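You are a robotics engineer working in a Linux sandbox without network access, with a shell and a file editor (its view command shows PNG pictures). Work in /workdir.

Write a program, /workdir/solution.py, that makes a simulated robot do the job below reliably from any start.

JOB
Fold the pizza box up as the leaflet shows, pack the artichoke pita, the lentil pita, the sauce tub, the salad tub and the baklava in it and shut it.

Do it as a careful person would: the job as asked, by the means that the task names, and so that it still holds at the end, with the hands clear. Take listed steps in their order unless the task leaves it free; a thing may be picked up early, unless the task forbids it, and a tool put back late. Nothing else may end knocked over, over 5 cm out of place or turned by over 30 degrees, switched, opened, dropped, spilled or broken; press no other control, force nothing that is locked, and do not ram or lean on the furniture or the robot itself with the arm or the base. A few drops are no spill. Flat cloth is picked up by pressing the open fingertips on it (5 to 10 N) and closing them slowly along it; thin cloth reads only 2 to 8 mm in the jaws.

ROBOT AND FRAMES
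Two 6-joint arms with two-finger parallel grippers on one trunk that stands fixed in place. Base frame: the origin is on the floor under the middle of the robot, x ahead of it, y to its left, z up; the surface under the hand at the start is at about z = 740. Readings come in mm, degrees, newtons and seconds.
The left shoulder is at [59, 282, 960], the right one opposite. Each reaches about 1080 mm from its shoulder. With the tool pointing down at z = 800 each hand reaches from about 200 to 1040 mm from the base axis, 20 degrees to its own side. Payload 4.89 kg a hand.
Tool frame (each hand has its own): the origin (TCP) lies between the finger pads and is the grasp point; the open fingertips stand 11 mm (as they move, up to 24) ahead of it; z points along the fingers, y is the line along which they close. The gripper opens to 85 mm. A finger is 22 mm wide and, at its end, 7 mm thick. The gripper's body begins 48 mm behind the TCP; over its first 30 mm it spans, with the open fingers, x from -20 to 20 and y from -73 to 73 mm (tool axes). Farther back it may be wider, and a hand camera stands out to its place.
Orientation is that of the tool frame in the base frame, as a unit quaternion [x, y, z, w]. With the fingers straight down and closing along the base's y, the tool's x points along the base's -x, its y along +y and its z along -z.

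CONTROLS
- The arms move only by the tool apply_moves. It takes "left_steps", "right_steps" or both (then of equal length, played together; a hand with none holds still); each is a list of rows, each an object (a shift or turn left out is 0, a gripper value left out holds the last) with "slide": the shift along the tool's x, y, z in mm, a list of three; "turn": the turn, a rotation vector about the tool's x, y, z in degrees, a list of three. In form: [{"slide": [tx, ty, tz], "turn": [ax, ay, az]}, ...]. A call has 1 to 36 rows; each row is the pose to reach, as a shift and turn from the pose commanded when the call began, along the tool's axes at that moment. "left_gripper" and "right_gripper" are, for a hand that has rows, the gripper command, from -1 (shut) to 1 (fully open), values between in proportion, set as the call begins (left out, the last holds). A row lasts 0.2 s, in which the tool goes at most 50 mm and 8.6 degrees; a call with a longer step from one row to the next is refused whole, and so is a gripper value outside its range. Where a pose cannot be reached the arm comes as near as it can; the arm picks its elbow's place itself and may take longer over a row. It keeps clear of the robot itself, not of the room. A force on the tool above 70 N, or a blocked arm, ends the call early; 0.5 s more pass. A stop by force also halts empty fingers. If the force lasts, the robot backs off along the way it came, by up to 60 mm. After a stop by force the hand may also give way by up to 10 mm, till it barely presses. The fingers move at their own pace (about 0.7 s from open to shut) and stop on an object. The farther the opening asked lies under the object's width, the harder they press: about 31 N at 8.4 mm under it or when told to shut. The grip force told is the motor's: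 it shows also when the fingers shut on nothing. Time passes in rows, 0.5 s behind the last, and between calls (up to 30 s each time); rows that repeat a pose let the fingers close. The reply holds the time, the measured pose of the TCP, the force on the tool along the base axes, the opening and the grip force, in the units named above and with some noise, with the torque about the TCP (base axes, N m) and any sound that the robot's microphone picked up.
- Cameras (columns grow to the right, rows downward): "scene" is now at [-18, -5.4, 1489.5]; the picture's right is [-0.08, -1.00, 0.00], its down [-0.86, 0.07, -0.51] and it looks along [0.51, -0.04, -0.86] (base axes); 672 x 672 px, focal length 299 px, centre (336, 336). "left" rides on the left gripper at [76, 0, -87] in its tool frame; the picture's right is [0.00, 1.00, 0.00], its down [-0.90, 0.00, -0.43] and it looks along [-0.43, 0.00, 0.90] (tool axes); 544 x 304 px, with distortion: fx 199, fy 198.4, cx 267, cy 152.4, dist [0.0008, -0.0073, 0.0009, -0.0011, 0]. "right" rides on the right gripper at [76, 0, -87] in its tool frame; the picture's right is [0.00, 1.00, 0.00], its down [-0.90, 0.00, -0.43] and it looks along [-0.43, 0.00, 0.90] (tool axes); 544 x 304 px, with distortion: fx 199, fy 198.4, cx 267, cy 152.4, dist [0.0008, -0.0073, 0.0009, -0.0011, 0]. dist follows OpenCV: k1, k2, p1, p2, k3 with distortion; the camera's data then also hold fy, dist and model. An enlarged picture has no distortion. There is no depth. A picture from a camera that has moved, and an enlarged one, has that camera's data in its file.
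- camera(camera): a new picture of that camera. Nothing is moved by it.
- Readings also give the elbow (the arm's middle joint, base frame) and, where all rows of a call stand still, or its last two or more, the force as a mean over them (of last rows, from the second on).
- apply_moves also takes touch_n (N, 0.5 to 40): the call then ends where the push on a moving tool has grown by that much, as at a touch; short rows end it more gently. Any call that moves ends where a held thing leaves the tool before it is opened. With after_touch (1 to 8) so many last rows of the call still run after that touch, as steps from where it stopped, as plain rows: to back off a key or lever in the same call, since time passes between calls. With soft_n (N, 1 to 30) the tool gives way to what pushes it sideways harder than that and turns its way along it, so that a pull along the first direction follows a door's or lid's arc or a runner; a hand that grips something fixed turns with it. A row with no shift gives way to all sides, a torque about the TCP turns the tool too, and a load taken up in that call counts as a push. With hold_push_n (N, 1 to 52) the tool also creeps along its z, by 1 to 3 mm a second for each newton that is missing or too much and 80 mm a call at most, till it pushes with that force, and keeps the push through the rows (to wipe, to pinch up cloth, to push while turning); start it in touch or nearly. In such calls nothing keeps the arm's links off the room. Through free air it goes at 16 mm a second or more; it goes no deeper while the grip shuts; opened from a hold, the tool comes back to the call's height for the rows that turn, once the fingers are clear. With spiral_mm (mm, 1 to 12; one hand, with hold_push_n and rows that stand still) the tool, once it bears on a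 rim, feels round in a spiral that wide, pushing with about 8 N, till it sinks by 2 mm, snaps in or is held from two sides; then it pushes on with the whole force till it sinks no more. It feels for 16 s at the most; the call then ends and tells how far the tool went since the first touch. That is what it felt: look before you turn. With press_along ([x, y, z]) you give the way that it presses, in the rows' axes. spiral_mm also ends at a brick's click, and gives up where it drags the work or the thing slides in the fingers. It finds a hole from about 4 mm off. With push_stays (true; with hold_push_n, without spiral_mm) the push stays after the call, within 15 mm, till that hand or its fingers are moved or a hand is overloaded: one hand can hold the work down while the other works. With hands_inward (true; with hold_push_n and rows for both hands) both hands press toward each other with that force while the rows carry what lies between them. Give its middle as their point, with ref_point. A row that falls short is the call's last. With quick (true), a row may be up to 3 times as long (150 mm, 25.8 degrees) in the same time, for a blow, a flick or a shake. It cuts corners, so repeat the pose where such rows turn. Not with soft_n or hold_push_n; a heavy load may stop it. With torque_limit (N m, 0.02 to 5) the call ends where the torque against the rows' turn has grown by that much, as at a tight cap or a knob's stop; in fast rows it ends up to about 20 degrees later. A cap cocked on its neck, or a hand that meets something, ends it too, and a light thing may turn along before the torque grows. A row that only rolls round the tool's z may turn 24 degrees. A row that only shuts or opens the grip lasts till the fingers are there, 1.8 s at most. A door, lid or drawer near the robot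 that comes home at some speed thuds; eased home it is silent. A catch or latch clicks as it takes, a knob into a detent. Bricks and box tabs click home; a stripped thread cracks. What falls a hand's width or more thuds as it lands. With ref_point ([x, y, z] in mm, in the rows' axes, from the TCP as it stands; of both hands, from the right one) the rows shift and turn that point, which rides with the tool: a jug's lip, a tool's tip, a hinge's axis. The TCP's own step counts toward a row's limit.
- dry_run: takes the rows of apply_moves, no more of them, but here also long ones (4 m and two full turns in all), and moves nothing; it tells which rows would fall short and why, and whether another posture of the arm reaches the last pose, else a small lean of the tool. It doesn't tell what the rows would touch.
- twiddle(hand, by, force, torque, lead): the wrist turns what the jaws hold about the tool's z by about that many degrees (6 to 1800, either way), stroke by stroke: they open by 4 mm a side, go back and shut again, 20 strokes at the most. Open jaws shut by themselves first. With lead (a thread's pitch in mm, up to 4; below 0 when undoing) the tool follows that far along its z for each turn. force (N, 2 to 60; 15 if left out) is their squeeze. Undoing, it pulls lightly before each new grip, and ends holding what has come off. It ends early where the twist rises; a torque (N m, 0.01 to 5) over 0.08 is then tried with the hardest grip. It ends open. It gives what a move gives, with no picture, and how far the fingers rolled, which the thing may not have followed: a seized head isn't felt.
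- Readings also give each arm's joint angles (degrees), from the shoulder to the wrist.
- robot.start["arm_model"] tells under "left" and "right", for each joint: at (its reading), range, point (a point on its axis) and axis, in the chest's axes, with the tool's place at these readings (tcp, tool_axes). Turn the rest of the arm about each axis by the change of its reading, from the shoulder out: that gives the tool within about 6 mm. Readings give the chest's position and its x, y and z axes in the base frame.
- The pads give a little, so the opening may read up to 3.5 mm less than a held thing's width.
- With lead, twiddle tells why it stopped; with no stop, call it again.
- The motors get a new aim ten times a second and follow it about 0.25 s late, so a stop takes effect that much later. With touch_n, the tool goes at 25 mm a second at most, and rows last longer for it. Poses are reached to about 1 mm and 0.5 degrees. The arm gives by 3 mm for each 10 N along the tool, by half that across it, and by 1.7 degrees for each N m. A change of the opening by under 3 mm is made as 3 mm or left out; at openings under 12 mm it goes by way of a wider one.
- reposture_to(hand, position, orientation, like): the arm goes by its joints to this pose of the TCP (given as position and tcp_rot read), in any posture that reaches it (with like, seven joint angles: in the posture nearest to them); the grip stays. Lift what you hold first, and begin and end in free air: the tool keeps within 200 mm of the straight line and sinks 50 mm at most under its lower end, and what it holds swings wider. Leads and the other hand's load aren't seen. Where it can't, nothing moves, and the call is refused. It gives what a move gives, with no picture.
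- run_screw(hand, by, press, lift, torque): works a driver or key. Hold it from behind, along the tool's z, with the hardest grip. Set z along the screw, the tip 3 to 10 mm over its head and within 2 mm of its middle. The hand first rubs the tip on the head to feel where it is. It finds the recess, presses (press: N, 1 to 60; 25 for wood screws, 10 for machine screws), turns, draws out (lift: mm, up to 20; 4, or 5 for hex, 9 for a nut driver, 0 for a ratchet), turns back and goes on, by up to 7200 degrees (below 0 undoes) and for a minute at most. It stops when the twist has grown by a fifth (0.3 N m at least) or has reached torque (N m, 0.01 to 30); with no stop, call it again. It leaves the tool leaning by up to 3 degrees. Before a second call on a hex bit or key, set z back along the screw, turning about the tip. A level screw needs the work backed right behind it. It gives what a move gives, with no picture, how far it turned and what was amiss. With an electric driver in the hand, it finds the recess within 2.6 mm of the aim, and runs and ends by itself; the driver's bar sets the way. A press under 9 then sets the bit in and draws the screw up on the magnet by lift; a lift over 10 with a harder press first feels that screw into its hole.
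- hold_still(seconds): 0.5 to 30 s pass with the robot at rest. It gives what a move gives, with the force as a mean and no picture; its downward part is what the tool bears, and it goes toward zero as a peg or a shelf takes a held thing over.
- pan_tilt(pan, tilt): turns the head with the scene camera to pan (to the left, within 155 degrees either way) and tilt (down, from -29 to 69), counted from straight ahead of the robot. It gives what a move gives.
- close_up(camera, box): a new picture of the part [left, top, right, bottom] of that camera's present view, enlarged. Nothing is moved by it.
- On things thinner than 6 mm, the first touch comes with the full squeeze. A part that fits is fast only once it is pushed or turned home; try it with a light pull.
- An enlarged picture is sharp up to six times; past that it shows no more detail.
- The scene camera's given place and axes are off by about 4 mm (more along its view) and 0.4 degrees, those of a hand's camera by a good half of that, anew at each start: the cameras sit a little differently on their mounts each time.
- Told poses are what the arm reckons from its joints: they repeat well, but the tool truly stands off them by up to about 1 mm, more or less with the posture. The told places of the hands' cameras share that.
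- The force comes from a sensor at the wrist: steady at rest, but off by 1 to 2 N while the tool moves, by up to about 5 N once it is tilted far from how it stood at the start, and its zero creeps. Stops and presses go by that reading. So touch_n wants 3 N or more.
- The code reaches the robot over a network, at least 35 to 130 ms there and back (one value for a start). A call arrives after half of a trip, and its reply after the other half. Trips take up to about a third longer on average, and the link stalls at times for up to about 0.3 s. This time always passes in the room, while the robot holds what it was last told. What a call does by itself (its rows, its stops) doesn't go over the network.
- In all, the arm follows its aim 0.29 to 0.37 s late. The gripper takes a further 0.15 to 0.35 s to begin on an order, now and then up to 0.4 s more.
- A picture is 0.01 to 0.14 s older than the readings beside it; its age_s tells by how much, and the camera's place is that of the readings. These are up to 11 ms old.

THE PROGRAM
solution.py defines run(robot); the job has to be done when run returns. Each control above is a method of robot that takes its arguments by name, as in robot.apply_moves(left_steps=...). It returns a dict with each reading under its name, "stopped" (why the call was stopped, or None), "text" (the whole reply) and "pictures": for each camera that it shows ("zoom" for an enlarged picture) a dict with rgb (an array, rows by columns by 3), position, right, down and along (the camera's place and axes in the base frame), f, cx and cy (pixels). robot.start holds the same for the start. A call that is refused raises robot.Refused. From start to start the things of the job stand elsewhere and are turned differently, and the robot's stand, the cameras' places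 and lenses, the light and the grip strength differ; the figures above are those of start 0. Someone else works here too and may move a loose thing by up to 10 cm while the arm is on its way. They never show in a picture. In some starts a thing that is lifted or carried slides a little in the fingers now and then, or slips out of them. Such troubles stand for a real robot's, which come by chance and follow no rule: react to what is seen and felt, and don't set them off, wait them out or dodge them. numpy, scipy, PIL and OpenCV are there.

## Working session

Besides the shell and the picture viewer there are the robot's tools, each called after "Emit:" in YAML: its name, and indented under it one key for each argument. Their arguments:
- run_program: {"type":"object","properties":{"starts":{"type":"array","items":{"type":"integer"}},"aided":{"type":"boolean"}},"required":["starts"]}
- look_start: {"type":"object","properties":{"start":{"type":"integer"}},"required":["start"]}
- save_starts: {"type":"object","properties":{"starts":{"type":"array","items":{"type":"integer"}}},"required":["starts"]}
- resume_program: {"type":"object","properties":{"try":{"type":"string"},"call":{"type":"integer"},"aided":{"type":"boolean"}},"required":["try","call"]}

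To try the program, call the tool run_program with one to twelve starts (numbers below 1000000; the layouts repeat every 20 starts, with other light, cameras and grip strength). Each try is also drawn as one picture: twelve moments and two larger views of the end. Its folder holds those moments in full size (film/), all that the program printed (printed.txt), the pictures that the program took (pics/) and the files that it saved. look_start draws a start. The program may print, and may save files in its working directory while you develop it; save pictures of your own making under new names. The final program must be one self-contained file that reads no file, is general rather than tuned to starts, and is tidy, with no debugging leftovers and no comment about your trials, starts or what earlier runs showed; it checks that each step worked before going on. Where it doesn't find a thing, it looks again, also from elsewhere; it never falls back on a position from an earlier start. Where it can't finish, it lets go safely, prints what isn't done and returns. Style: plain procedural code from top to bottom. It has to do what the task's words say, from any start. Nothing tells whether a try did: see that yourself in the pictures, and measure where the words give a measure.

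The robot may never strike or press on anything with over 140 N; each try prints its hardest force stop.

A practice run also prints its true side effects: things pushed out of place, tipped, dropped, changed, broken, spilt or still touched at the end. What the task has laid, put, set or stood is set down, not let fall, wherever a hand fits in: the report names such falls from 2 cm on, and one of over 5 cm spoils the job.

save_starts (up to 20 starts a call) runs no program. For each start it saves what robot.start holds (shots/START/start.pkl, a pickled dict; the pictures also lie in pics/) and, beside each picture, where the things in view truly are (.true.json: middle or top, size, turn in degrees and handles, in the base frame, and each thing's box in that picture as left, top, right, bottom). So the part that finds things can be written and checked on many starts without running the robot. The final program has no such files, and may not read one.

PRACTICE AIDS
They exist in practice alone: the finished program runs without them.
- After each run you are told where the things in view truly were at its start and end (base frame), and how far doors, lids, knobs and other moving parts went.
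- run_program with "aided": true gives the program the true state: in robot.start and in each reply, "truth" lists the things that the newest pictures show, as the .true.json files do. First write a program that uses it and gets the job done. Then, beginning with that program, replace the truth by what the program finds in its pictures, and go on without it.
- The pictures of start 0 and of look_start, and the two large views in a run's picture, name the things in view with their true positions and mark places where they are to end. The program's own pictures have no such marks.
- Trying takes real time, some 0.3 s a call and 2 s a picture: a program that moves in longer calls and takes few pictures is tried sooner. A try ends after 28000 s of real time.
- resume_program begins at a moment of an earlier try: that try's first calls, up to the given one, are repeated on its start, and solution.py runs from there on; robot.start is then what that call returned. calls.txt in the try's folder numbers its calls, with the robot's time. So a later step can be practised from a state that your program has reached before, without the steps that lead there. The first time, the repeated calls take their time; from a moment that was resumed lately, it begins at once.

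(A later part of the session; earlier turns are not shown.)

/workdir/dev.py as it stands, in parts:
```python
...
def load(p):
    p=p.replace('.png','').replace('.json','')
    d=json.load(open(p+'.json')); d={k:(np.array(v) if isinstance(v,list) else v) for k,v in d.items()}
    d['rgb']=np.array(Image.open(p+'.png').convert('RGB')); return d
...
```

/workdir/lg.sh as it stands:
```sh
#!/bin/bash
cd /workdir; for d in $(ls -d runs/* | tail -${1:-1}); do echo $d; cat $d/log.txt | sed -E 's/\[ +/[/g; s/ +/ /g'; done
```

```bash
cd /workdir; cat keep/src_036/fold.py; cat keep/src_036/e1.py
```

```text
def on_box(x, y, z):
    return S['box'][0] + S['box'][1] @ [x, y, z]


def box_pose(point, yaw, lean=(0, 0), spot=(0, 0, 0)):
    """The TCP pose that puts a spot of the tool at a point of the box's frame."""
    r = S['box'][1] @ attitude(yaw, lean)
    return on_box(*point) - r @ np.array(spot, float), r


def shifted(pose, by):
    return pose[0] + by, pose[1]


def hold_pose(hand, x, y, z=7, lean=22):
    return box_pose((x, y, z), -90 * SIDE[hand], (12 if x > 0 else 0, lean * SIDE[hand]), (11, 0, finger_length(0)))


def flank(hand, y, z, lean=-3, x=0):
    """The shut hand with the inner corner of its tip at y from the box's middle, toward its own side."""
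    own = SIDE[hand]
    return box_pose((x, own * y, z), -90 * own, (0, own * lean), (-11, 0, finger_length(0)))


def outer(y, z, lean, width):
    """The open right hand with its outer fingertip at y before the box's middle."""
    return box_pose((0, -y, z), 0, (0, -lean), (0, -width / 2, finger_length(width)))


def push(hand, poses, direction, newtons, **options):
    along = (S['aim'][hand][1].T @ direction).tolist()
    return play({hand: poses}, hold_push_n=newtons, press_along=along, **options)


def press_down(hand, newtons, brace=(0, 0, 0)):
    pose = S['aim'][hand]
    push(hand, [pose] * 3 + [shifted(pose, S['box'][1] @ brace)] * 2, -UP, newtons, push_stays=True)
    S['holder'] = hand, measured(hand)[0]


def follow_holder():
    """The box slides with the hand that holds it down."""
    hand, before = S['holder']
    now = measured(hand)[0]
    S['box'] = S['box'][0] + (now - before) * [1, 1, 0], S['box'][1]
    S['holder'] = hand, now


def let_up(hand):
    play({hand: [shifted(S['aim'][hand], UP * 45)]})
    S['aim'][hand] = measured(hand)


def drag(by):
    hand = 'right'
    travel({hand: hold_pose(hand, -45, 0)}, {hand: 0})
    push(hand, [S['aim'][hand]] * 2, -UP, 12)
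    start = S['aim'][hand]
    push(hand, [shifted(start, np.array(by) * t) for t in (0.25, 0.5, 0.75, 1)], -UP, 12)
    show('dragged', hand)
    S['box'] = S['box'][0] + by, S['box'][1]
    let_up(hand)


def arc(centre, radius, angles):
    return [(centre[0] + radius * np.cos(a), centre[1] + radius * np.sin(a)) for a in np.radians(angles)]


def pry(hand, tip, hinge, radius, outward, newtons=20, upto=58):
    edge = hinge + radius
    reach = edge - newtons / 2
    outward = S['box'][1] @ outward
    play({hand: [tip(edge + 8, -1), tip(edge + 2, -1.5), tip((edge + reach) / 2, -1.5), tip(reach, -1.5), tip(reach, -1.5)]})
    for _ in range(3):
        show('edge', hand)
        missing = newtons - force(hand) @ outward
        if -8 < missing < 3:
            break
        reach -= missing / 3
        play({hand: [tip(reach, -1.5)] * 2})
    overlap = edge - reach
    play({hand: [tip(hinge + radius * np.cos(a) - overlap * np.cos(a / 2), radius * np.sin(a) - overlap * np.sin(a / 2) * (a > 0.3))
           for a in np.radians([a for a in (3, 7, 12, 17, 24, 32, 41, 50, 58) if a <= upto])]})
    show('pried', hand)
    follow_holder()


def side_tip(s, y):
    own, width = s, 30
    spot = (11, width / 2, finger_length(width))
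    return lambda x, z, lean=0: box_pose((s * x, y + own * 11, z), -90 * own, (8 * s, own * lean), spot)


def fold_over(s, y, hinge, radius, low):
    hand, tip, k = 'left' if s > 0 else 'right', side_tip(s, y), radius / 53
    pry(hand, tip, hinge, radius, [s, 0, 0])
    over = [(48.5, 6, 0), (36.5, 10, 0), (26.5, 22, 0), (17.5, 34, 4), (4.5, 41, 10), (-9.5, 41, 16), (-21.5, 37, 20), (-31.5, 29, 20),
            (-38.5, 20, 20), (-41.5, 12, 20), (-41.5, low, 20), (-41.5, low, 20)]
    play({hand: [tip(*p) for p in arc((hinge, 0), radius + 8, [50, 30, 6])] + [tip(hinge + k * x, k * z, lean) for x, z, lean in over]})
    show('flat', hand, OTHER[hand])
    play({hand: [tip(hinge + k * x, k * z, 20) for x, z in [(-37.5, 21), (-26.5, 35), (-9.5, 45), (8.5, 48), (13.5, 70)]]})
    show('free', hand)


def fold_side(s):
    hand = 'left' if s > 0 else 'right'
    holder = OTHER[hand]
    travel({hand: side_tip(s, 0)(163, 6), holder: hold_pose(holder, -45 if s > 0 else 35, 0)}, {hand: 30, holder: 0})
    press_down(holder, 45, (0 if s > 0 else -5, 0, 0))
    fold_over(s, 0, 101.5, 53, 7)
    if s > 0:
        let_up(holder)


def fold_ear(hand, s, end):
    width = 50

    def inner(u, v, z=33, gap=width):
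        return box_pose((s * (101.5 - u + gap / 2), end * (104 + v), z), -90 * SIDE[hand], (0, 0), (0, 0, finger_length(width)))

    travel({hand: inner(-46, 27, gap=0)}, {hand: 0})
    play({hand: [inner(-25, 31, gap=0), inner(-10, 36, gap=0)]})
    play({hand: [inner(15, 36)] * 3 + [inner(30, 26), inner(38, 12), inner(38, -5), inner(34, -18), inner(28, -26)]}, {hand: width})
    play({hand: [inner(28, -26)]}, {hand: 4})
    show('squeezed', hand)
    play({hand: [inner(28, -26)] * 2 + [inner(35, -15), inner(38, 0), inner(32, 14), inner(30, 16, 65)]}, {hand: width})
    show('free', hand)


def crease_wall_top():
    hand, holder = 'right', 'left'

    def tip(*p):
        return flank(hand, *p)

    let_up(holder)
    travel({hand: tip(226, 6), holder: hold_pose(holder, 0, -121, 7, 28)}, {hand: 0}, 80)
    press_down(holder, 48)
    pry(hand, tip, 163, 54.5, [0, -1, 0], 18)
    play({hand: [tip(*p) for p in arc((163, 0), 62.5, [50, 30]) + [(224, 14, 15), (218, 14, 36), (195, 14, 36), (175, 14, 36),
                 (170, 14.5, 36), (166, 16, 36), (163, 18, 36), (160, 20, 36), (153, 22, 32), (149, 22, 28), (149, 22, 28)]]})
    show('iron', hand, holder)
    play({hand: [tip(165, 22, 26), tip(178, 14, 20)]})
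    follow_holder()
    let_up(holder)
    travel({holder: hold_pose(holder, 0, 20)}, None, 80)
    press_down(holder, 48)
    play({hand: [tip(*p) for p in [(174, 14, 30), (166, 15, 30), (158, 17, 28), (150, 17, 22), (143, 15, 14), (141, 13, 8), (141, 13, 8)]]})
    show('iron', hand, holder)
    play({hand: [tip(160, 18, 14), tip(178, 12, 10)]})


def raise_front():
    hand = 'right'

    def tip(*p):
        return flank(hand, *p)

    pry(hand, tip, 106.5, 55, [0, -1, 0], 18, 41)
    play({hand: [tip(y, 36, 6) for y in (130, 120, 109, 109)]})
    show('upright', hand)
    follow_holder()
    play({hand: [tip(150, 30, 10), tip(180, 35, 20), outer(178, 42, 45, 36)]})
    play({hand: [outer(175, 42, 45, 36)] * 3 + [outer(y, 42, 45, 36) for y in (150, 130, 115, 108)]
          + [outer(108, z, lean, 36) for z, lean in [(42, 35), (42, 20), (40, 0), (32, 0), (18, 0), (6, 0)]]}, {hand: 36})
    show('down', hand)


def tuck():
    hand, holder = 'right', 'left'
    play({hand: [outer(108, 6, 0, 30)] * 3}, {hand: 0})
    for y in range(110, 123, 4):
        play({hand: [outer(y - 2, 5.5, 0, 16)] * 2 + [outer(y, 6.5, 0, 16)] * 2})
        show('pull', hand, holder)
        if S['last'][hand + '_grip_width'] < 12:
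            break
    play({hand: [outer(108, 6, 0, 9)] * 2})
    let_up(holder)
    show('pinched', hand)


def carry_box(centre, yaw):
    hand = 'right'
    now = measured(hand)[0]
    S['box'] = S['box'][0] + S['box'][1][:, 1] * ((now - on_box(0, -103.5, 0)) @ S['box'][1][:, 1]), S['box'][1]
    S['box'] = np.array([centre[0], centre[1], S['table']]), rot(UP, yaw)
    play({hand: [outer(108, 6, 0, 9)]}, step=20)
    show('carried', hand)
    play({hand: [S['aim'][hand]] * 4 + [shifted(S['aim'][hand], UP * 65)]}, {hand: 30})
    show('open', hand)


def back_ears():
    travel({'right': hold_pose('right', -30, -10)}, {'right': 0}, 90)
    press_down('right', 20)
    fold_ear('left', 1, 1)
    let_up('right')
    travel({'left': hold_pose('left', 50, 0), 'right': hold_pose('right', -120, 40, 80)}, {'left': 0})
    press_down('left', 20)
    fold_ear('right', -1, 1)
    let_up('left')


def lid_arc(radius, angles):
    return [flank('left', y, z, 36 - max(0, a - 70) / 2) for a, (y, z) in zip(angles, arc((106.5, 0), radius, angles))]


def raise_back():
    hand, holder = 'left', 'right'

    def tip(*p):
        return flank(hand, *p)

    travel({hand: tip(415, 6), holder: hold_pose(holder, 0, -10)}, {hand: 0, holder: 0})
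    press_down(holder, 35)
    pry(hand, tip, 106.5, 299.5, [0, 1, 0], 9, 3)
    y = S['box'][1][:, 1] @ (S['aim'][hand][0] - tip(0, 0)[0])
    play({hand: [tip(y - 1, 25, 18), tip(y - 2, 27, 36), tip(y - 18, 30, 36)]})
    show('under', hand)
    play({hand: lid_arc(280, range(12, 101, 11))})
    show('up', hand)
    play({hand: lid_arc(280, range(89, 40, -12)) + [tip(335, 215, 30), tip(330, 290, 10)]})
    show('rest', hand)


def lay_lid_back():
    hand = 'left'
    angles = range(72, 0, -10)
    play({hand: [hold_pose(hand, 35, 200, 290, -10), hold_pose(hand, 35, 150, 170, -25)]
          + [hold_pose(hand, 35, y, z + 5, 22 - 0.65 * a) for a, (y, z) in zip(angles, arc((106.5, 0), 134.5, angles))]})
    show('laid', hand)
    press_down(hand, 45, (-5, 0, 0))
    let_up('right')
    show('tray', hand)


def wings():
    travel({'right': side_tip(-1, 235)(150, 6)}, {'right': 30}, 130)
    fold_over(-1, 235, 97, 45, 5.5)
    travel({'right': hold_pose('right', -45, 230)}, {'right': 0}, 80)
    press_down('right', 45)
    let_up('left')
    travel({'left': side_tip(1, 225)(150, 6)}, {'left': 30}, 70)
    fold_over(1, 225, 97, 45, 5.5)


def lid_flap():
    hand = 'left'

    def tip(y, z, lean=-3):
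        return flank(hand, y, z, lean, -35)

    travel({hand: tip(415, 6)}, {hand: 0}, 90)
    pry(hand, tip, 362, 44, [0, 1, 0], 18)
    play({hand: [tip(*p) for p in arc((362, 0), 52, [50, 30]) + [(412, 12, 15), (404, 12, 30), (388, 15, 30), (376, 26, 26), (362, 31, 20), (350, 29, 15), (350, 29, 15)]]})
    show('flap', hand)
    play({hand: [tip(375, 29, 20), tip(405, 16, 30)]})
    show('free', hand)


def stand_lid():
    hand, holder = 'left', 'right'
    play({holder: [hold_pose(holder, -45, y, z + 3) for y, z in arc((106.5, 0), 123.5, [3, 10, 20, 30, 45, 60])]})
    S['aim'][holder] = measured(holder)
    show('released', holder)
    travel({holder: hold_pose(holder, 0, -10)}, None, 120)
    press_down(holder, 25)
    play({hand: lid_arc(235, range(4, 104, 11))})
    show('up', hand)
    play({hand: lid_arc(235, range(89, 28, -12))})
    let_up(holder)
    show('rest', hand)


def true_carry():
    c = S['box'][0]
    food = max(v['centre'][1] + v['size'][0] / 2 for k, v in start_truth().items() if k in FOOD and abs(v['centre'][0] - c[0]) < 190)
    carry_box((layout()['front'] + 205, food + 107 + 45), 0)


def true_pack():
    travel({'left': flank('left', 380, 100, 20)})
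    for name in FOODS:
        t = start_truth()[name]
        pick(name, t['centre'], t['yaw'] + (56 if name == 'baklava' else 90))
        put(name)


FOOD = ('artichoke pita', 'lentil pita', 'sauce tub', 'salad tub', 'baklava')
STAGES = [('drag', true_drag), ('far', lambda: fold_side(1)), ('near', lambda: fold_side(-1)),
          ('ear1', lambda: fold_ear('right', 1, -1)), ('ear2', lambda: fold_ear('right', -1, -1)),
          ('front', crease_wall_top), ('raise', raise_front), ('tuck', tuck), ('carry', true_carry), ('ears', back_ears),
          ('back', raise_back), ('lay', lay_lid_back), ('wings', wings), ('flap', lid_flap), ('stand', stand_lid),
          ('pack', true_pack), ('shut', shut_lid)]


def run(robot):
    staged(robot, STAGES, ('035_start13', 163, 'shut'))
```

View /workdir/start0/pics/000_scene.png

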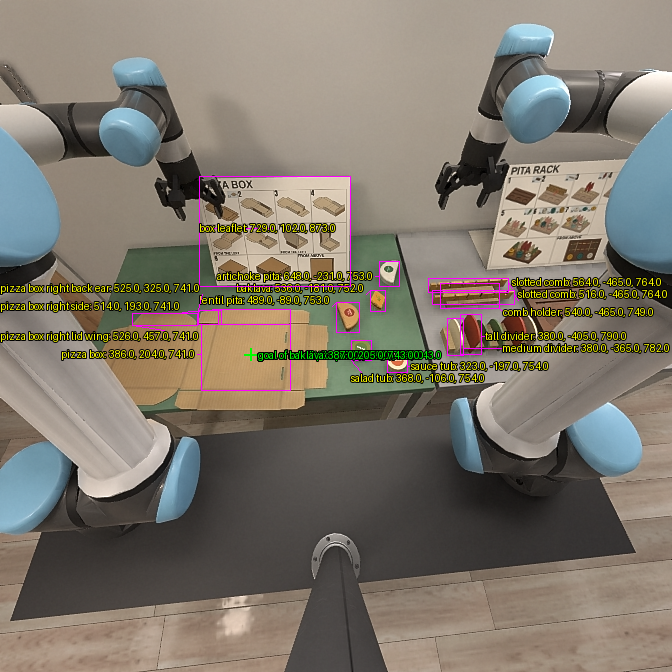

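```bash
cd /workdir; for s in 29 57; do echo S$s; cat runs/037_start$s/log.txt | sed -E 's/\[ +/[/g; s/ +/ /g' | cut -c1-230; done; ls runs/037_start29 runs/037_start29/pics | head -80
```

```text
S29
== look from call 0
look box 708,218,741 y24 t0
== place from call 3
slid t13 l[131.9 135.6 28.1] F[-2.3 4.5 12.8] w0/15 r[-36.9 -69.4 29.1] F[0.6 0.6 9. ] w0/16 box 725,186,741 y9 t0
look box 725,186,741 y9 t0
== far from call 9
edge 10.0 t28 l[139.5 10.8 29.6] F[21.7 -3.9 2. ] w34/10 rs=2 box 725,186,741 y9 t0
pried t30 l[113.4 11. 73.7] F[10.8 -0.7 9.6] w32/5 rs=61 box 725,186,741 y9 t0
flat t35 l[51.6 10.6 43. ] F[5.4 0.4 16.5] w31/3 r[-48.4 0.3 28.5] F[-12.8 -3.7 44. ] w0/16 rbe=-72 rfe=-73 rs=160 box 725,186,741 y9 t0
look rbe=-34 box 725,186,741 y9 t0
== near from call 19
edge 10.0 t53 r[-139.1 -10.3 27.9] F[-17.7 -1.4 5.5] w34/9 rbe=-34 rfe=-34 rs=83 box 726,186,741 y9 t0
pried t56 r[-113.6 -10.5 73.1] F[-14. -1.9 11.8] w33/7 ls=59 rbe=-34 rfe=-34 rs=83 box 726,186,741 y9 t0
flat t60 r[-51.3 -10.5 42.8] F[-10.9 -2. 15.3] w32/6 l[52.1 -4.6 27.3] F[4.9 -1.5 44.7] w0/16 lbe=-74 lfe=-74 ls=160 rbe=-34 rfe=-34 rs=83 box 726,186,741 y9 t0
look lbe=-35 lfe=-35 ls=83 rbe=-34 box 722,187,741 y8 t0
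== ear1 from call 29
squeezed t87 l[99.5 -69.6 56.1] F[1.9 -0.1 5.9] w30/11 lfe=-35 ls=83 rbe=-33 rfe=10 rs=79 wt=2 box 678,199,743 y23 t1
== ear2 from call 36
 #41 stopped in row 1 (right hand): the held thing left the tool; the commanded pose is now the measured one
squeezed t103 r[-99.3 -85.6 54.4] F[-4.7 1.8 6.3] w7/7 lfe=171 ls=95 rbe=-31 rfe=4 rs=107 box 700,217,741 y17 t0
look lfe=95 ls=84 rbe=-31 box 700,217,741 y17 t0
== front from call 47
edge 9.0 t121 r[-0.6 -226.9 24.5] F[-1.9 -21. 6.1] w0/16 lbe=-27 lfe=95 ls=84 rfe=4 rs=83 box 700,217,742 y17 t0
pried t124 r[-0.3 -197.4 71.3] F[-1.5 -8.7 9.8] w0/16 iw=56 lbe=-27 lfe=95 ls=84 rfe=4 rs=83 wt=11 box 700,217,742 y17 t0
iron t128 r[1.4 -181.5 35.9] F[1.4 -28.8 -4.9] w0/16 l[2.4 -115.7 28. ] F[-6.7 13.6 49.8] w0/16 iw=65 lbe=-27 lfe=95 ls=84 rfe=5 rs=81 wt=30 box 701,222,742 y17 t0
iron t137 r[3.5 -154.6 36.7] F[1. -8.9 3.9] w0/16 l[3.9 25.6 28.1] F[-8.6 3. 49.5] w0/16 iw=112 lbe=-27 lfe=95 ls=84 rfe=2 rs=81 wt=32 box 699,232,741 y17 t0
== raise from call 58
edge 9.0 t140 r[3.2 -162.7 24.4] F[-2. -12.4 6.3] w0/16 iw=80 lbe=-27 lfe=95 ls=84 rfe=2 rs=81 wt=19 box 699,232,741 y17 t0
edge 10.9 t141 r[3.2 -162.5 24.5] F[-2. -15.7 6.6] w0/16 iw=80 lbe=-27 lfe=95 ls=84 rfe=2 rs=81 wt=19 box 699,232,741 y17 t0
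pried t143 r[2.5 -145.5 54.7] F[-0.6 -4.5 0.6] w0/16 fw=2 iw=100 lbe=-27 lfe=95 ls=84 rfe=2 rs=81 wt=24 box 699,232,741 y17 t0
upright t145 r[4.2 -117. 57.6] F[0.1 -1.3 1.8] w0/16 fw=2 iw=120 lbe=-27 lfe=95 ls=84 rfe=2 rs=81 wt=26 box 699,232,741 y17 t0
down t153 r[4.4 -84.9 27.7] F[-0.5 -0.2 0.6] w36/0 iw=62 lbe=-27 lfe=95 ls=84 rfe=2 rs=81 wt=12 box 700,232,741 y17 t0
== tuck from call 64
pull t156 r[4.6 -96.5 29.2] F[-0.1 0.4 0. ] w0/21 l[4.1 25.5 28.3] F[-7. 4.8 47.2] w0/16 iw=62 lbe=-27 lfe=95 ls=84 rfe=2 rs=81 wt=12 box 700,232,741 y17 t0
open t160 r[4.3 -98.5 93.4] F[0.4 0.1 -0.2] w30/0 iw=62 lbe=-27 lfe=95 ls=84 rfe=2 rs=81 wt=12 box 700,232,741 y17 t0
look iw=62 lbe=-27 lfe=95 ls=84 rbe=-30 wt=12 box 700,232,741 y17 t0
== carry from call 72
slid t176 l[79.8 35.7 28.2] F[-0.5 4.5 12.3] w0/20 r[-64.5 -188.3 28.8] F[0.4 4.1 11.6] w0/16 iw=62 lfe=95 ls=83 rbe=-29 wt=12 box 715,78,741 y2 t0
look iw=62 lbe=-27 lfe=95 ls=83 rbe=-29 wt=12 box 715,77,741 y2 t0
== ear3 from call 78
squeezed t194 l[99.2 86.3 53.2] F[-0.6 -0.9 3.3] w8/21 iw=62 lbe=-27 lfe=95 ls=83 rbe=172 rs=90 wt=12 box 715,78,741 y2 t0
== ear4 from call 85
squeezed t208 r[-98.1 69.8 53.2] F[2. 1.4 1.5] w8/20 lbe=172 lfe=94 ls=87 rbe=91 rs=80 box 720,75,742 y4 t0
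look iw=62 lbe=91 lfe=94 ls=80 rbe=91 wt=12 box 720,75,742 y4 t0
== back from call 95
edge 9.0 t223 l[-18.4 415.3 26.2] F[1.8 25.3 0.6] w0/16 lbe=91 ls=80 rbe=91 rs=80 box 721,74,742 y3 t0
pried t225 l[-18.6 401.6 57.3] F[0.5 16.7 10.9] w0/16 lbe=91 ls=80 lf=46 rbe=91 rs=80 box 721,74,742 y3 t0
under t228 l[-18. 420.5 25.9] F[0.5 6.7 10.3] w0/16 lbe=91 ls=80 lf=25 rbe=91 rs=80 box 721,74,742 y3 t0
up t238 l[0.8 74.4 292. ] F[1.1 0.1 1.5] w0/16 bw=89 lbe=91 lfe=94 ls=80 l=11 lf=22 rbe=91 rs=80 box 721,73,741 y3 t0
glance back wall bw=20 lbe=91 lfe=94 ls=80 rbe=91 rfe=2 rs=80 wt=12 box 721,73,741 y3 t0
== lay from call 106
== wing1 from call 112
edge 10.0 t260 l[129.9 233.6 29.9] F[27.5 -1.2 2. ] w35/13 lbe=91 ls=80 lf=20 rbe=91 rlw=4 box 722,74,742 y3 t0
pried t262 l[107. 234. 67.6] F[12. 0.9 11.6] w32/6 lbe=91 ls=80 lf=20 rbe=91 rlw=64 box 722,74,742 y3 t0
flat t267 l[52.3 233.4 34.9] F[1.9 0.2 6.7] w30/1 r[-48.6 226.2 28.3] F[-11.7 -6.9 43.8] w0/16 lbe=91 ls=80 lf=20 rbe=91 rlw=172 rs=80 box 722,74,742 y3 t0
glance far wing lbe=91 ls=80 lf=20 rbe=91 rlw=93 box 722,74,742 y3 t0
== room from call 118
== flap from call 118
flap t275 l[-19. 367.5 49.4] F[0.1 4.6 0.1] w0/16 lbe=91 ls=80 lf=114 rbe=91 rlw=93 rs=80 box 722,74,742 y3 t0
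glance lid flap lbe=91 ls=80 lf=56 rbe=91 rlw=93 rs=80 box 722,74,742 y3 t0
== wing2 from call 122
S57
== look from call 0
look box 473,303,741 y9 t0
== place from call 3
slid t10 l[43. 223.4 28.2] F[1.7 2.7 13.7] w0/32 r[-68. -19.2 29. ] F[5.6 -1.5 8.4] w0/32 box 454,311,741 y7 t0
look box 453,310,741 y7 t0
== far from call 9
edge 10.0 t24 l[140.1 11.3 28.9] F[20.2 -1.5 -0.1] w32/11 box 453,311,741 y7 t0
pried t26 l[114.6 11.9 72.8] F[10.8 -0.3 9.5] w32/6 rs=59 box 453,311,741 y7 t0
flat t31 l[51.6 11.1 42.1] F[5.3 -2.6 18.4] w31/4 r[-49.3 -0.2 28.4] F[-7.4 -5.5 44.6] w0/32 rbe=-77 rfe=-77 rs=161 box 453,311,741 y7 t0
look rbe=-37 box 453,311,741 y7 t0
== near from call 19
edge 10.0 t48 r[-140.7 -10.7 27.9] F[-18. -0.4 3.6] w32/9 rbe=-37 rfe=-37 rs=84 box 453,311,741 y7 t0
pried t50 r[-114. -11. 74.4] F[-11.8 -0.9 10.9] w32/6 ls=61 rbe=-37 rfe=-37 rs=84 box 453,311,741 y7 t0
flat t55 r[-51. -11.4 43.4] F[-8. -1.3 15. ] w31/4 l[51.1 -3.8 27.7] F[3.3 -2.7 43.8] w0/32 lbe=-75 lfe=-75 ls=160 rbe=-37 rfe=-37 rs=84 box 453,311,741 y7 t0
look lbe=-35 lfe=-35 ls=83 rbe=-37 box 449,311,741 y7 t0
== ear1 from call 29
squeezed t75 l[98. -70.4 53.6] F[0. -0.5 -0.9] w4/0 lfe=-35 ls=83 rbe=-37 rfe=14 rs=92 wt=2 box 406,325,742 y21 t0
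== ear2 from call 36
 #37 stopped in row 7 (left hand): the force on the tool passed its limit at 70 N (the readings are from after the stop); the commanded pose is now the measured one
squeezed t87 r[-99.2 -86.3 51.9] F[0.4 0.6 0.2] w4/0 lfe=94 ls=94 rbe=-30 rfe=4 rs=114 box 434,352,742 y10 t0
look lbe=-27 lfe=94 ls=94 rbe=-30 box 434,353,742 y10 t0
== front from call 46
edge 9.0 t104 r[0.3 -226. 24.7] F[-1.2 -25. 10.1] w0/32 lbe=-27 lfe=94 ls=94 rfe=3 rs=85 box 434,354,742 y10 t0
pried t106 r[0.3 -196.4 70.7] F[0.8 -9.8 12.2] w0/32 iw=57 lbe=-27 lfe=94 ls=94 rfe=3 rs=85 wt=9 box 435,354,742 y10 t0
iron t111 r[0.3 -170.6 37.8] F[0.7 -5.1 0.4] w0/32 l[-0.3 -118.6 28.4] F[-7.3 4. 47.8] w0/32 iw=113 lbe=-27 lfe=94 ls=94 rfe=2 rs=85 wt=19 box 435,354,742 y10 t0
iron t120 r[1.1 -154.6 34.9] F[0. -2.8 3.2] w0/32 l[0.9 22. 28.4] F[-9.5 -1.2 48.2] w0/31 iw=147 lbe=-27 lfe=94 ls=94 rfe=2 rs=84 wt=14 box 435,355,741 y10 t0
== raise from call 57
edge 9.0 t124 r[2.3 -170.7 24.8] F[-1. -30.4 10.4] w0/31 iw=92 lbe=-27 lfe=94 ls=94 rfe=2 rs=84 wt=10 box 436,359,741 y10 t0
edge 4.9 t125 r[2.3 -170.9 24.7] F[-0.1 -18.5 8.1] w0/32 iw=92 lbe=-27 lfe=94 ls=94 rfe=2 rs=84 wt=10 box 436,359,741 y10 t0
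pried t127 r[0.2 -152.6 57.9] F[1.2 -2. 0.3] w0/31 fw=2 iw=111 lbe=-27 lfe=94 ls=94 rfe=2 rs=81 wt=11 box 436,359,741 y10 t0
upright t129 r[2. -117. 58.3] F[1.1 -0.8 1.5] w0/32 iw=133 lbe=-27 lfe=74 ls=85 rfe=2 rs=81 wt=12 box 436,359,741 y10 t0
down t136 r[2.2 -84.3 28. ] F[-0. 0.3 0.1] w36/0 iw=75 lbe=-27 lfe=55 ls=84 rfe=2 rs=81 wt=7 box 436,359,741 y10 t0
== tuck from call 63
pull t139 r[2.7 -96.3 29.3] F[0.3 0.6 0. ] w0/34 l[2.8 25.7 28.4] F[-6. 8.9 49.7] w0/32 iw=75 lbe=-27 lfe=55 ls=84 rfe=2 rs=81 wt=7 box 436,359,741 y10 t0
open t142 r[2.4 -98.6 94.8] F[-0.3 0.7 -0.6] w30/0 iw=75 lbe=-27 lfe=55 ls=84 rfe=2 rs=81 wt=7 box 436,359,741 y10 t0
look iw=75 lbe=-27 lfe=55 ls=84 rbe=-30 wt=7 box 436,358,741 y10 t0
== carry from call 71
slid t158 l[66.2 55.2 28.5] F[-1.7 3.4 8.1] w0/0 r[-50.3 -183.4 28.9] F[0.8 4.1 12.2] w0/32 iw=75 lfe=55 ls=83 rbe=-29 wt=7 box 440,216,741 y2 t0
look iw=75 lbe=-27 lfe=55 ls=83 rbe=-29 wt=7 box 440,215,742 y2 t0
== ear3 from call 77
squeezed t175 l[97.9 85.5 53.5] F[3.2 1.5 0.4] w8/33 iw=75 lbe=-27 lfe=55 ls=83 rbe=172 rs=93 wt=7 box 441,216,741 y2 t0
== ear4 from call 84
squeezed t188 r[-96.1 70.1 53.5] F[10.1 4.7 0.4] w9/20 lbe=172 lfe=55 ls=84 rbe=93 rs=83 box 456,210,742 y6 t0
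look iw=75 lbe=95 lfe=55 ls=79 rbe=93 wt=7 box 456,210,742 y6 t0
== back from call 94
edge 9.0 t204 l[-18.8 415. 25.8] F[0.3 25.6 1.2] w0/32 lbe=95 ls=79 lf=2 rbe=93 rs=83 box 455,209,742 y6 t0
pried t206 l[-18.8 401.8 57. ] F[0.1 17.2 12.3] w0/32 lbe=95 ls=79 lf=47 rbe=93 rs=83 box 455,209,742 y6 t0
under t208 l[-19.4 421.9 26. ] F[-3. 10.2 13. ] w0/32 lbe=95 ls=79 lf=22 rbe=93 rs=83 box 455,209,742 y6 t0
up t218 l[1.2 75.2 293.3] F[-1.1 0.8 -1.3] w0/34 bw=89 lbe=95 lfe=55 ls=79 l=11 lf=23 rbe=93 rs=83 box 456,209,741 y6 t0
glance back wall bw=20 lbe=95 lfe=55 ls=79 rbe=93 rfe=2 rs=83 wt=7 box 456,209,741 y6 t0
== lay from call 105
== wing1 from call 111
edge 10.0 t239 l[128.1 233.9 28. ] F[17.7 -1.3 0.2] w32/9 lbe=95 ls=79 lf=20 rbe=93 rs=83 box 456,210,742 y6 t0
pried t241 l[106.8 234. 65.5] F[12.6 -0. 9.1] w32/7 lbe=95 ls=79 lf=20 rbe=93 rlw=58 rs=83 box 456,210,741 y6 t0
flat t246 l[52.5 234.1 34.6] F[0.5 0.5 6.7] w30/1 r[-48. 227. 28.3] F[-7.1 -8.6 43.3] w0/32 lbe=95 ls=79 lf=20 rbe=93 rlw=172 rs=83 box 456,210,742 y6 t0
glance far wing lbe=95 ls=79 lf=20 rbe=93 rlw=94 rs=83 box 456,210,742 y6 t0
== room from call 117
== flap from call 117
flap t254 l[-18.2 369. 48.6] F[-1.2 4.8 -0.9] w0/32 lbe=95 ls=79 lf=113 rbe=93 rlw=94 rs=83 box 456,210,742 y6 t0
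glance lid flap lbe=95 ls=79 lf=56 rbe=93 rlw=94 rs=83 box 456,210,742 y6 t0
== wing2 from call 121
runs/037_start29:
calls.txt
film
film.png
log.txt
pics
printed.txt
solution.py
state_106.pkl
state_112.pkl
state_118.pkl
state_122.pkl
state_19.pkl
state_29.pkl
state_3.pkl
state_36.pkl
state_47.pkl
state_58.pkl
state_64.pkl
state_72.pkl
state_78.pkl
state_85.pkl
state_9.pkl
state_95.pkl
truth_106.json
truth_118.json
truth_122.json
truth_18.json
truth_19.json
truth_2.json
truth_28.json
truth_29.json
truth_3.json
truth_46.json
truth_47.json
truth_71.json
truth_72.json
truth_77.json
truth_78.json
truth_8.json
truth_9.json
truth_94.json
truth_95.json

runs/037_start29/pics:
000_left.json
000_left.png
000_right.json
000_right.png
000_scene.json
000_scene.png
002_left.json
002_left.png
003_right.json
003_right.png
010_left.json
010_left.png
011_right.json
011_right.png
024_left.json
024_left.png
025_right.json
025_right.png
038_left.json
038_left.png
039_right.json
039_right.png
063_left.json
063_left.png
064_right.json
064_right.png
094_left.json
094_left.png
095_right.json
095_right.png
101_left.json
101_left.png
102_right.json
102_right.png
121_left.json
```

```bash
cd /workdir; cat kin.py; python3 - <<'E'
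import json
for i in range(20):
    th={}
    for c in ['scene','left','right']:
        for t in json.load(open(f'/workdir/shots/{i}/pics/000_{c}.true.json'))['things']: th[t['name']]=t
    b=th['pizza box']; e=json.load(open('edges.json'))[str(i)]; pl=json.load(open('places.json'))[str(i)]
    print(i,'front',e['front'],'left',round(e['left']),'box',[round(v) for v in b['centre'][:2]],round(b['yaw']),'->',[round(v) for v in pl[0]],[round(v) for v in pl[1]],'food',' '.join('%s(%d,%d)'%(k[:3],*th[k]['centre'][:2]) for k in ('artichoke pita','lentil pita','sauce tub','salad tub','baklava') if k in th))
E
```

```text
"""Offline arm model: IK and capsule clearances."""
import numpy as np
from scipy.spatial.transform import Rotation as Rot
def ik(hand,p,R):
    m=1 if hand=='left' else -1
    base=np.array([60,420*m,960.]); z=R[:,2]
    w=p-242*z                      # wrist centre
    d=w-base; r2=d[0]**2+d[1]**2
    if r2<138**2: return None
    h=np.arctan2(d[1],d[0])+m*np.arcsin(137.5/np.sqrt(r2))
    u=np.array([np.cos(h),np.sin(h),0]); n=np.array([-np.sin(h),np.cos(h),0])
    a=np.cross(z,n); 
    if np.linalg.norm(a)<1e-3: return None
    a/=np.linalg.norm(a)           # wrist2 axis; = u for tool down
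    w2=w-100*a; w1=w2+m*n*127
    sh=base-m*n*137.5
    e=w2-sh; X,Z=e@u,e[2]; D=np.hypot(X,Z)
    c=(425**2+392**2-D*D)/(2*425*392)
    if abs(c)>1: return dict(bad='reach %.0f'%D,D=D)
    q4=180-np.degrees(np.arccos(c))
    al=np.arctan2(Z,X)+np.arccos((425**2+D*D-392**2)/(2*425*D))
    el=sh+425*(np.cos(al)*u+np.sin(al)*np.array([0,0,1.]))
    q7=m*np.degrees(np.arctan2(np.cross(a,-R[:,0])@-z,a@-R[:,0]))
    q6=np.degrees(np.arccos(np.clip(z@n*m,-1,1)))
    bad=None
    if q4>162 or q4<6: bad='elbow %.0f'%q4
    if abs(q7)>173: bad='q7 %.0f'%q7
    if q6<12 or q6>168: bad='q6 %.0f'%q6
    return dict(bad=bad,D=D,q1=np.degrees(h),q4=q4,q6=q6,q7=q7,base=base,sh=sh,el=el,el2=el+m*n*130,w1=w1,w2=w2,w=w,a=a,n=n*m)
def tiplen(w): return 24-57.15*(1-np.sqrt(1-((w/2-6.5)/57.15)**2))
def caps(hand,p,R,w):
    k=ik(hand,p,R); T=lambda x,y,z:p+R@[x,y,z]
    L=tiplen(w); C={}
    for s in (1,-1):
        for x in (-7,7):
            C['pad%d%d'%(s,x)]=(T(x,s*(w/2+3.5),L-4),T(x,s*(w/2+3.5),L-36),4)
        C['fol%d'%s]=(T(0,s*(w/2+8),L-32),T(0,s*(w/2+20),L-52),13)
        C['link%d'%s]=(T(0,s*(w/2+20),L-52),T(0,s*50,-75),15)
    C['palm']=(T(0,-20,-68),T(0,20,-68),20)
    C['body']=(T(0,0,-110),T(0,0,-260),41)
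    C['cam']=(T(45,0,-105),T(65,0,-105),24)
    if k and 'w' in k:
        C['w2']=(k['w'],k['w2']-k['a']*18,42); C['w1']=(k['w2'],k['w1']+k['n']*18,42)
        C['fore']=(k['w1'],k['el2'],42); C['elbow']=(k['el2'],k['el']-k['n']*10,60)
        C['upper']=(k['sh'],k['el'],52); C['sh']=(k['sh']-k['n']*10,k['base'],62); C['base']=(k['base'],k['base']-[0,0,160],62)
    return k,C
def segd(A,B):
    a0=np.array([c[0] for c in A])[:,None];a1=np.array([c[1] for c in A])[:,None];b0=np.array([c[0] for c in B])[None];b1=np.array([c[1] for c in B])[None]
    d1=a1-a0;d2=b1-b0;r=a0-b0
    a=(d1*d1).sum(-1);e=(d2*d2).sum(-1);f=(d2*r).sum(-1);c=(d1*r).sum(-1);b=(d1*d2).sum(-1)
    s=np.clip((b*f-c*e)/(a*e-b*b+1e-9),0,1);t=np.clip((b*s+f)/e,0,1);s=np.clip((b*t-c)/a,0,1)
    return np.linalg.norm(r+d1*s[...,None]-d2*t[...,None],axis=-1)-np.array([c[2] for c in A])[:,None]-np.array([c[2] for c in B])[None]
def closest(A,B):
    D=segd(list(A.values()),list(B.values())); i,j=np.unravel_index(D.argmin(),D.shape)
    return D[i,j],list(A)[i]+'/'+list(B)[j]
def leaflet_clear(C,lf):
    # face leans back from the foot at the front; modelled as a thin board
    c=np.array(lf['centre']); a=np.radians(lf['yaw']+90); ex=np.array([np.cos(a),np.sin(a),0]); ey=np.array([-np.sin(a),np.cos(a),0])
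    f=np.array([c[0],c[1],740])-ex*96.5; up=ex*96.5+[0,0,265]; Ln=np.linalg.norm(up); up/=Ln
    best=(1e9,'')
    for n,(p,q,r) in C.items():
        P=p+np.linspace(0,1,9)[:,None]*(q-p)-f
        Q=np.clip(P@ey,-210,210)[:,None]*ey+np.clip(P@up,0,Ln)[:,None]*up
        best=min(best,(np.linalg.norm(P-Q,axis=1).min()-r,n))
    return best
def check(poses,widths,lf=None):
    out={};C={}
    for h in poses:
        k,C[h]=caps(h,*poses[h],widths[h])
        if k is None or k['bad']: out[h+' ik']=(-1,'none' if k is None else k['bad']); continue
        tool={n:c for n,c in C[h].items() if n not in('fore','elbow','upper','sh','base','w1')}
        out[h+' self']=closest(tool,{n:C[h][n] for n in('upper','sh','base')})
        out[h+' fore']=closest({n:c for n,c in tool.items() if n not in('w2',)},{'fore':C[h]['fore']})
        out[h+' table']=min((min(p[2],q[2])-r-740,n) for n,(p,q,r) in C[h].items() if not n.startswith(('pad','base','fol')))
        if lf: out[h+' leaflet']=leaflet_clear(C[h],lf)
    if len(C)==2: out['arms']=closest(C['left'],C['right'])
    return out
if __name__=='__main__':
    for h,p,q in (('left',[587.2,277,790.1],[.707,.707,0,0]),('right',[416.7,126.7,789.7],[.708,-.706,0,0])):
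        k=ik(h,np.array(p),Rot.from_quat(q).as_matrix()); print({a:np.round(k[a],1) for a in('q1','q4','q6','q7','el2')})
0 front 250 left 658 box [386, 204] -5 -> [420, 200] [424, 93] food art(648,-231) len(489,-89) sau(323,-197) sal(368,-106) bak(536,-181)
1 front 250 left 652 box [417, 197] 0 -> [425, 237] [434, 130] food art(369,-51) len(520,-71) sau(285,-171) sal(524,-193) bak(439,-168)
2 front 250 left 638 box [464, 195] 8 -> [422, 233] [428, 124] food art(287,-55) len(436,-108) sau(326,-156) sal(429,-221) bak(621,-207)
3 front 350 left 743 box [535, 320] -17 -> [522, 343] [520, 236] food art(490,16) len(774,-58) sau(441,-106) sal(637,-86) bak(641,61)
4 front 200 left 598 box [404, 194] 7 -> [375, 207] [384, 102] food art(335,-127) len(426,-259) sau(287,-234) sal(598,-247) bak(499,-85)
5 front 250 left 626 box [441, 239] -7 -> [429, 232] [442, 125] food art(382,-73) len(514,-59) sau(430,-182) sal(624,-176) bak(331,-216)
6 front 250 left 600 box [433, 172] 24 -> [424, 192] [432, 85] food art(396,-131) len(560,-93) sau(455,-248) sal(294,-111) bak(566,-201)
7 front 200 left 697 box [400, 198] -7 -> [376, 281] [386, 169] food art(368,-64) len(548,-67) sau(358,-174) sal(571,-164) bak(241,3)
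8 front 250 left 646 box [394, 210] 3 -> [425, 217] [434, 110] food art(409,-108) len(303,-68) sau(334,-228) sal(646,-123) bak(550,-116)
9 front 550 left 636 box [708, 218] 24 -> [724, 179] [715, 72] food art(701,-125) len(902,-81) sau(555,-202) sal(651,-234) bak(884,-206)
10 front 250 left 705 box [477, 271] 4 -> [430, 290] [444, 183] food art(366,-8) len(478,-19) sau(349,-133) sal(462,-153) bak(603,-117)
11 front 300 left 633 box [471, 209] -15 -> [474, 217] [482, 106] food art(342,-61) len(669,-159) sau(537,-211) sal(455,-199) bak(514,-77)
12 front 200 left 594 box [391, 146] -4 -> [371, 152] [376, 45] food art(347,-140) len(505,-127) sau(319,-222) sal(473,-237) bak(436,-334)
13 front 300 left 548 box [457, 77] -6 -> [478, 67] [490, -40] food art(458,-223) len(670,-278) sau(651,-170) sal(440,-313) bak(326,-261)
14 front 300 left 593 box [453, 136] -13 -> [476, 166] [485, 59] food art(420,-125) len(550,-126) sau(414,-222) sal(546,-238) bak(695,-205)
15 front 350 left 644 box [529, 215] 21 -> [523, 245] [520, 138] food art(397,-61) len(585,-89) sau(666,-114) sal(423,-213) bak(540,-235)
16 front 300 left 692 box [476, 277] 19 -> [469, 292] [472, 178] food art(350,-7) len(522,-61) sau(476,-166) sal(364,-128) bak(665,-43)
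17 front 250 left 688 box [473, 303] 9 -> [428, 314] [440, 207] food art(312,-40) len(549,27) sau(326,-154) sal(429,-34) bak(652,-83)
18 front 300 left 645 box [503, 153] 12 -> [476, 256] [485, 149] food art(338,-38) len(489,-151) sau(383,-139) sal(550,-287) bak(606,-163)
19 front 250 left 648 box [446, 197] 0 -> [421, 209] [426, 102] food art(426,-183) len(610,-133) sau(310,-203) sal(484,-77) bak(586,-239)
```

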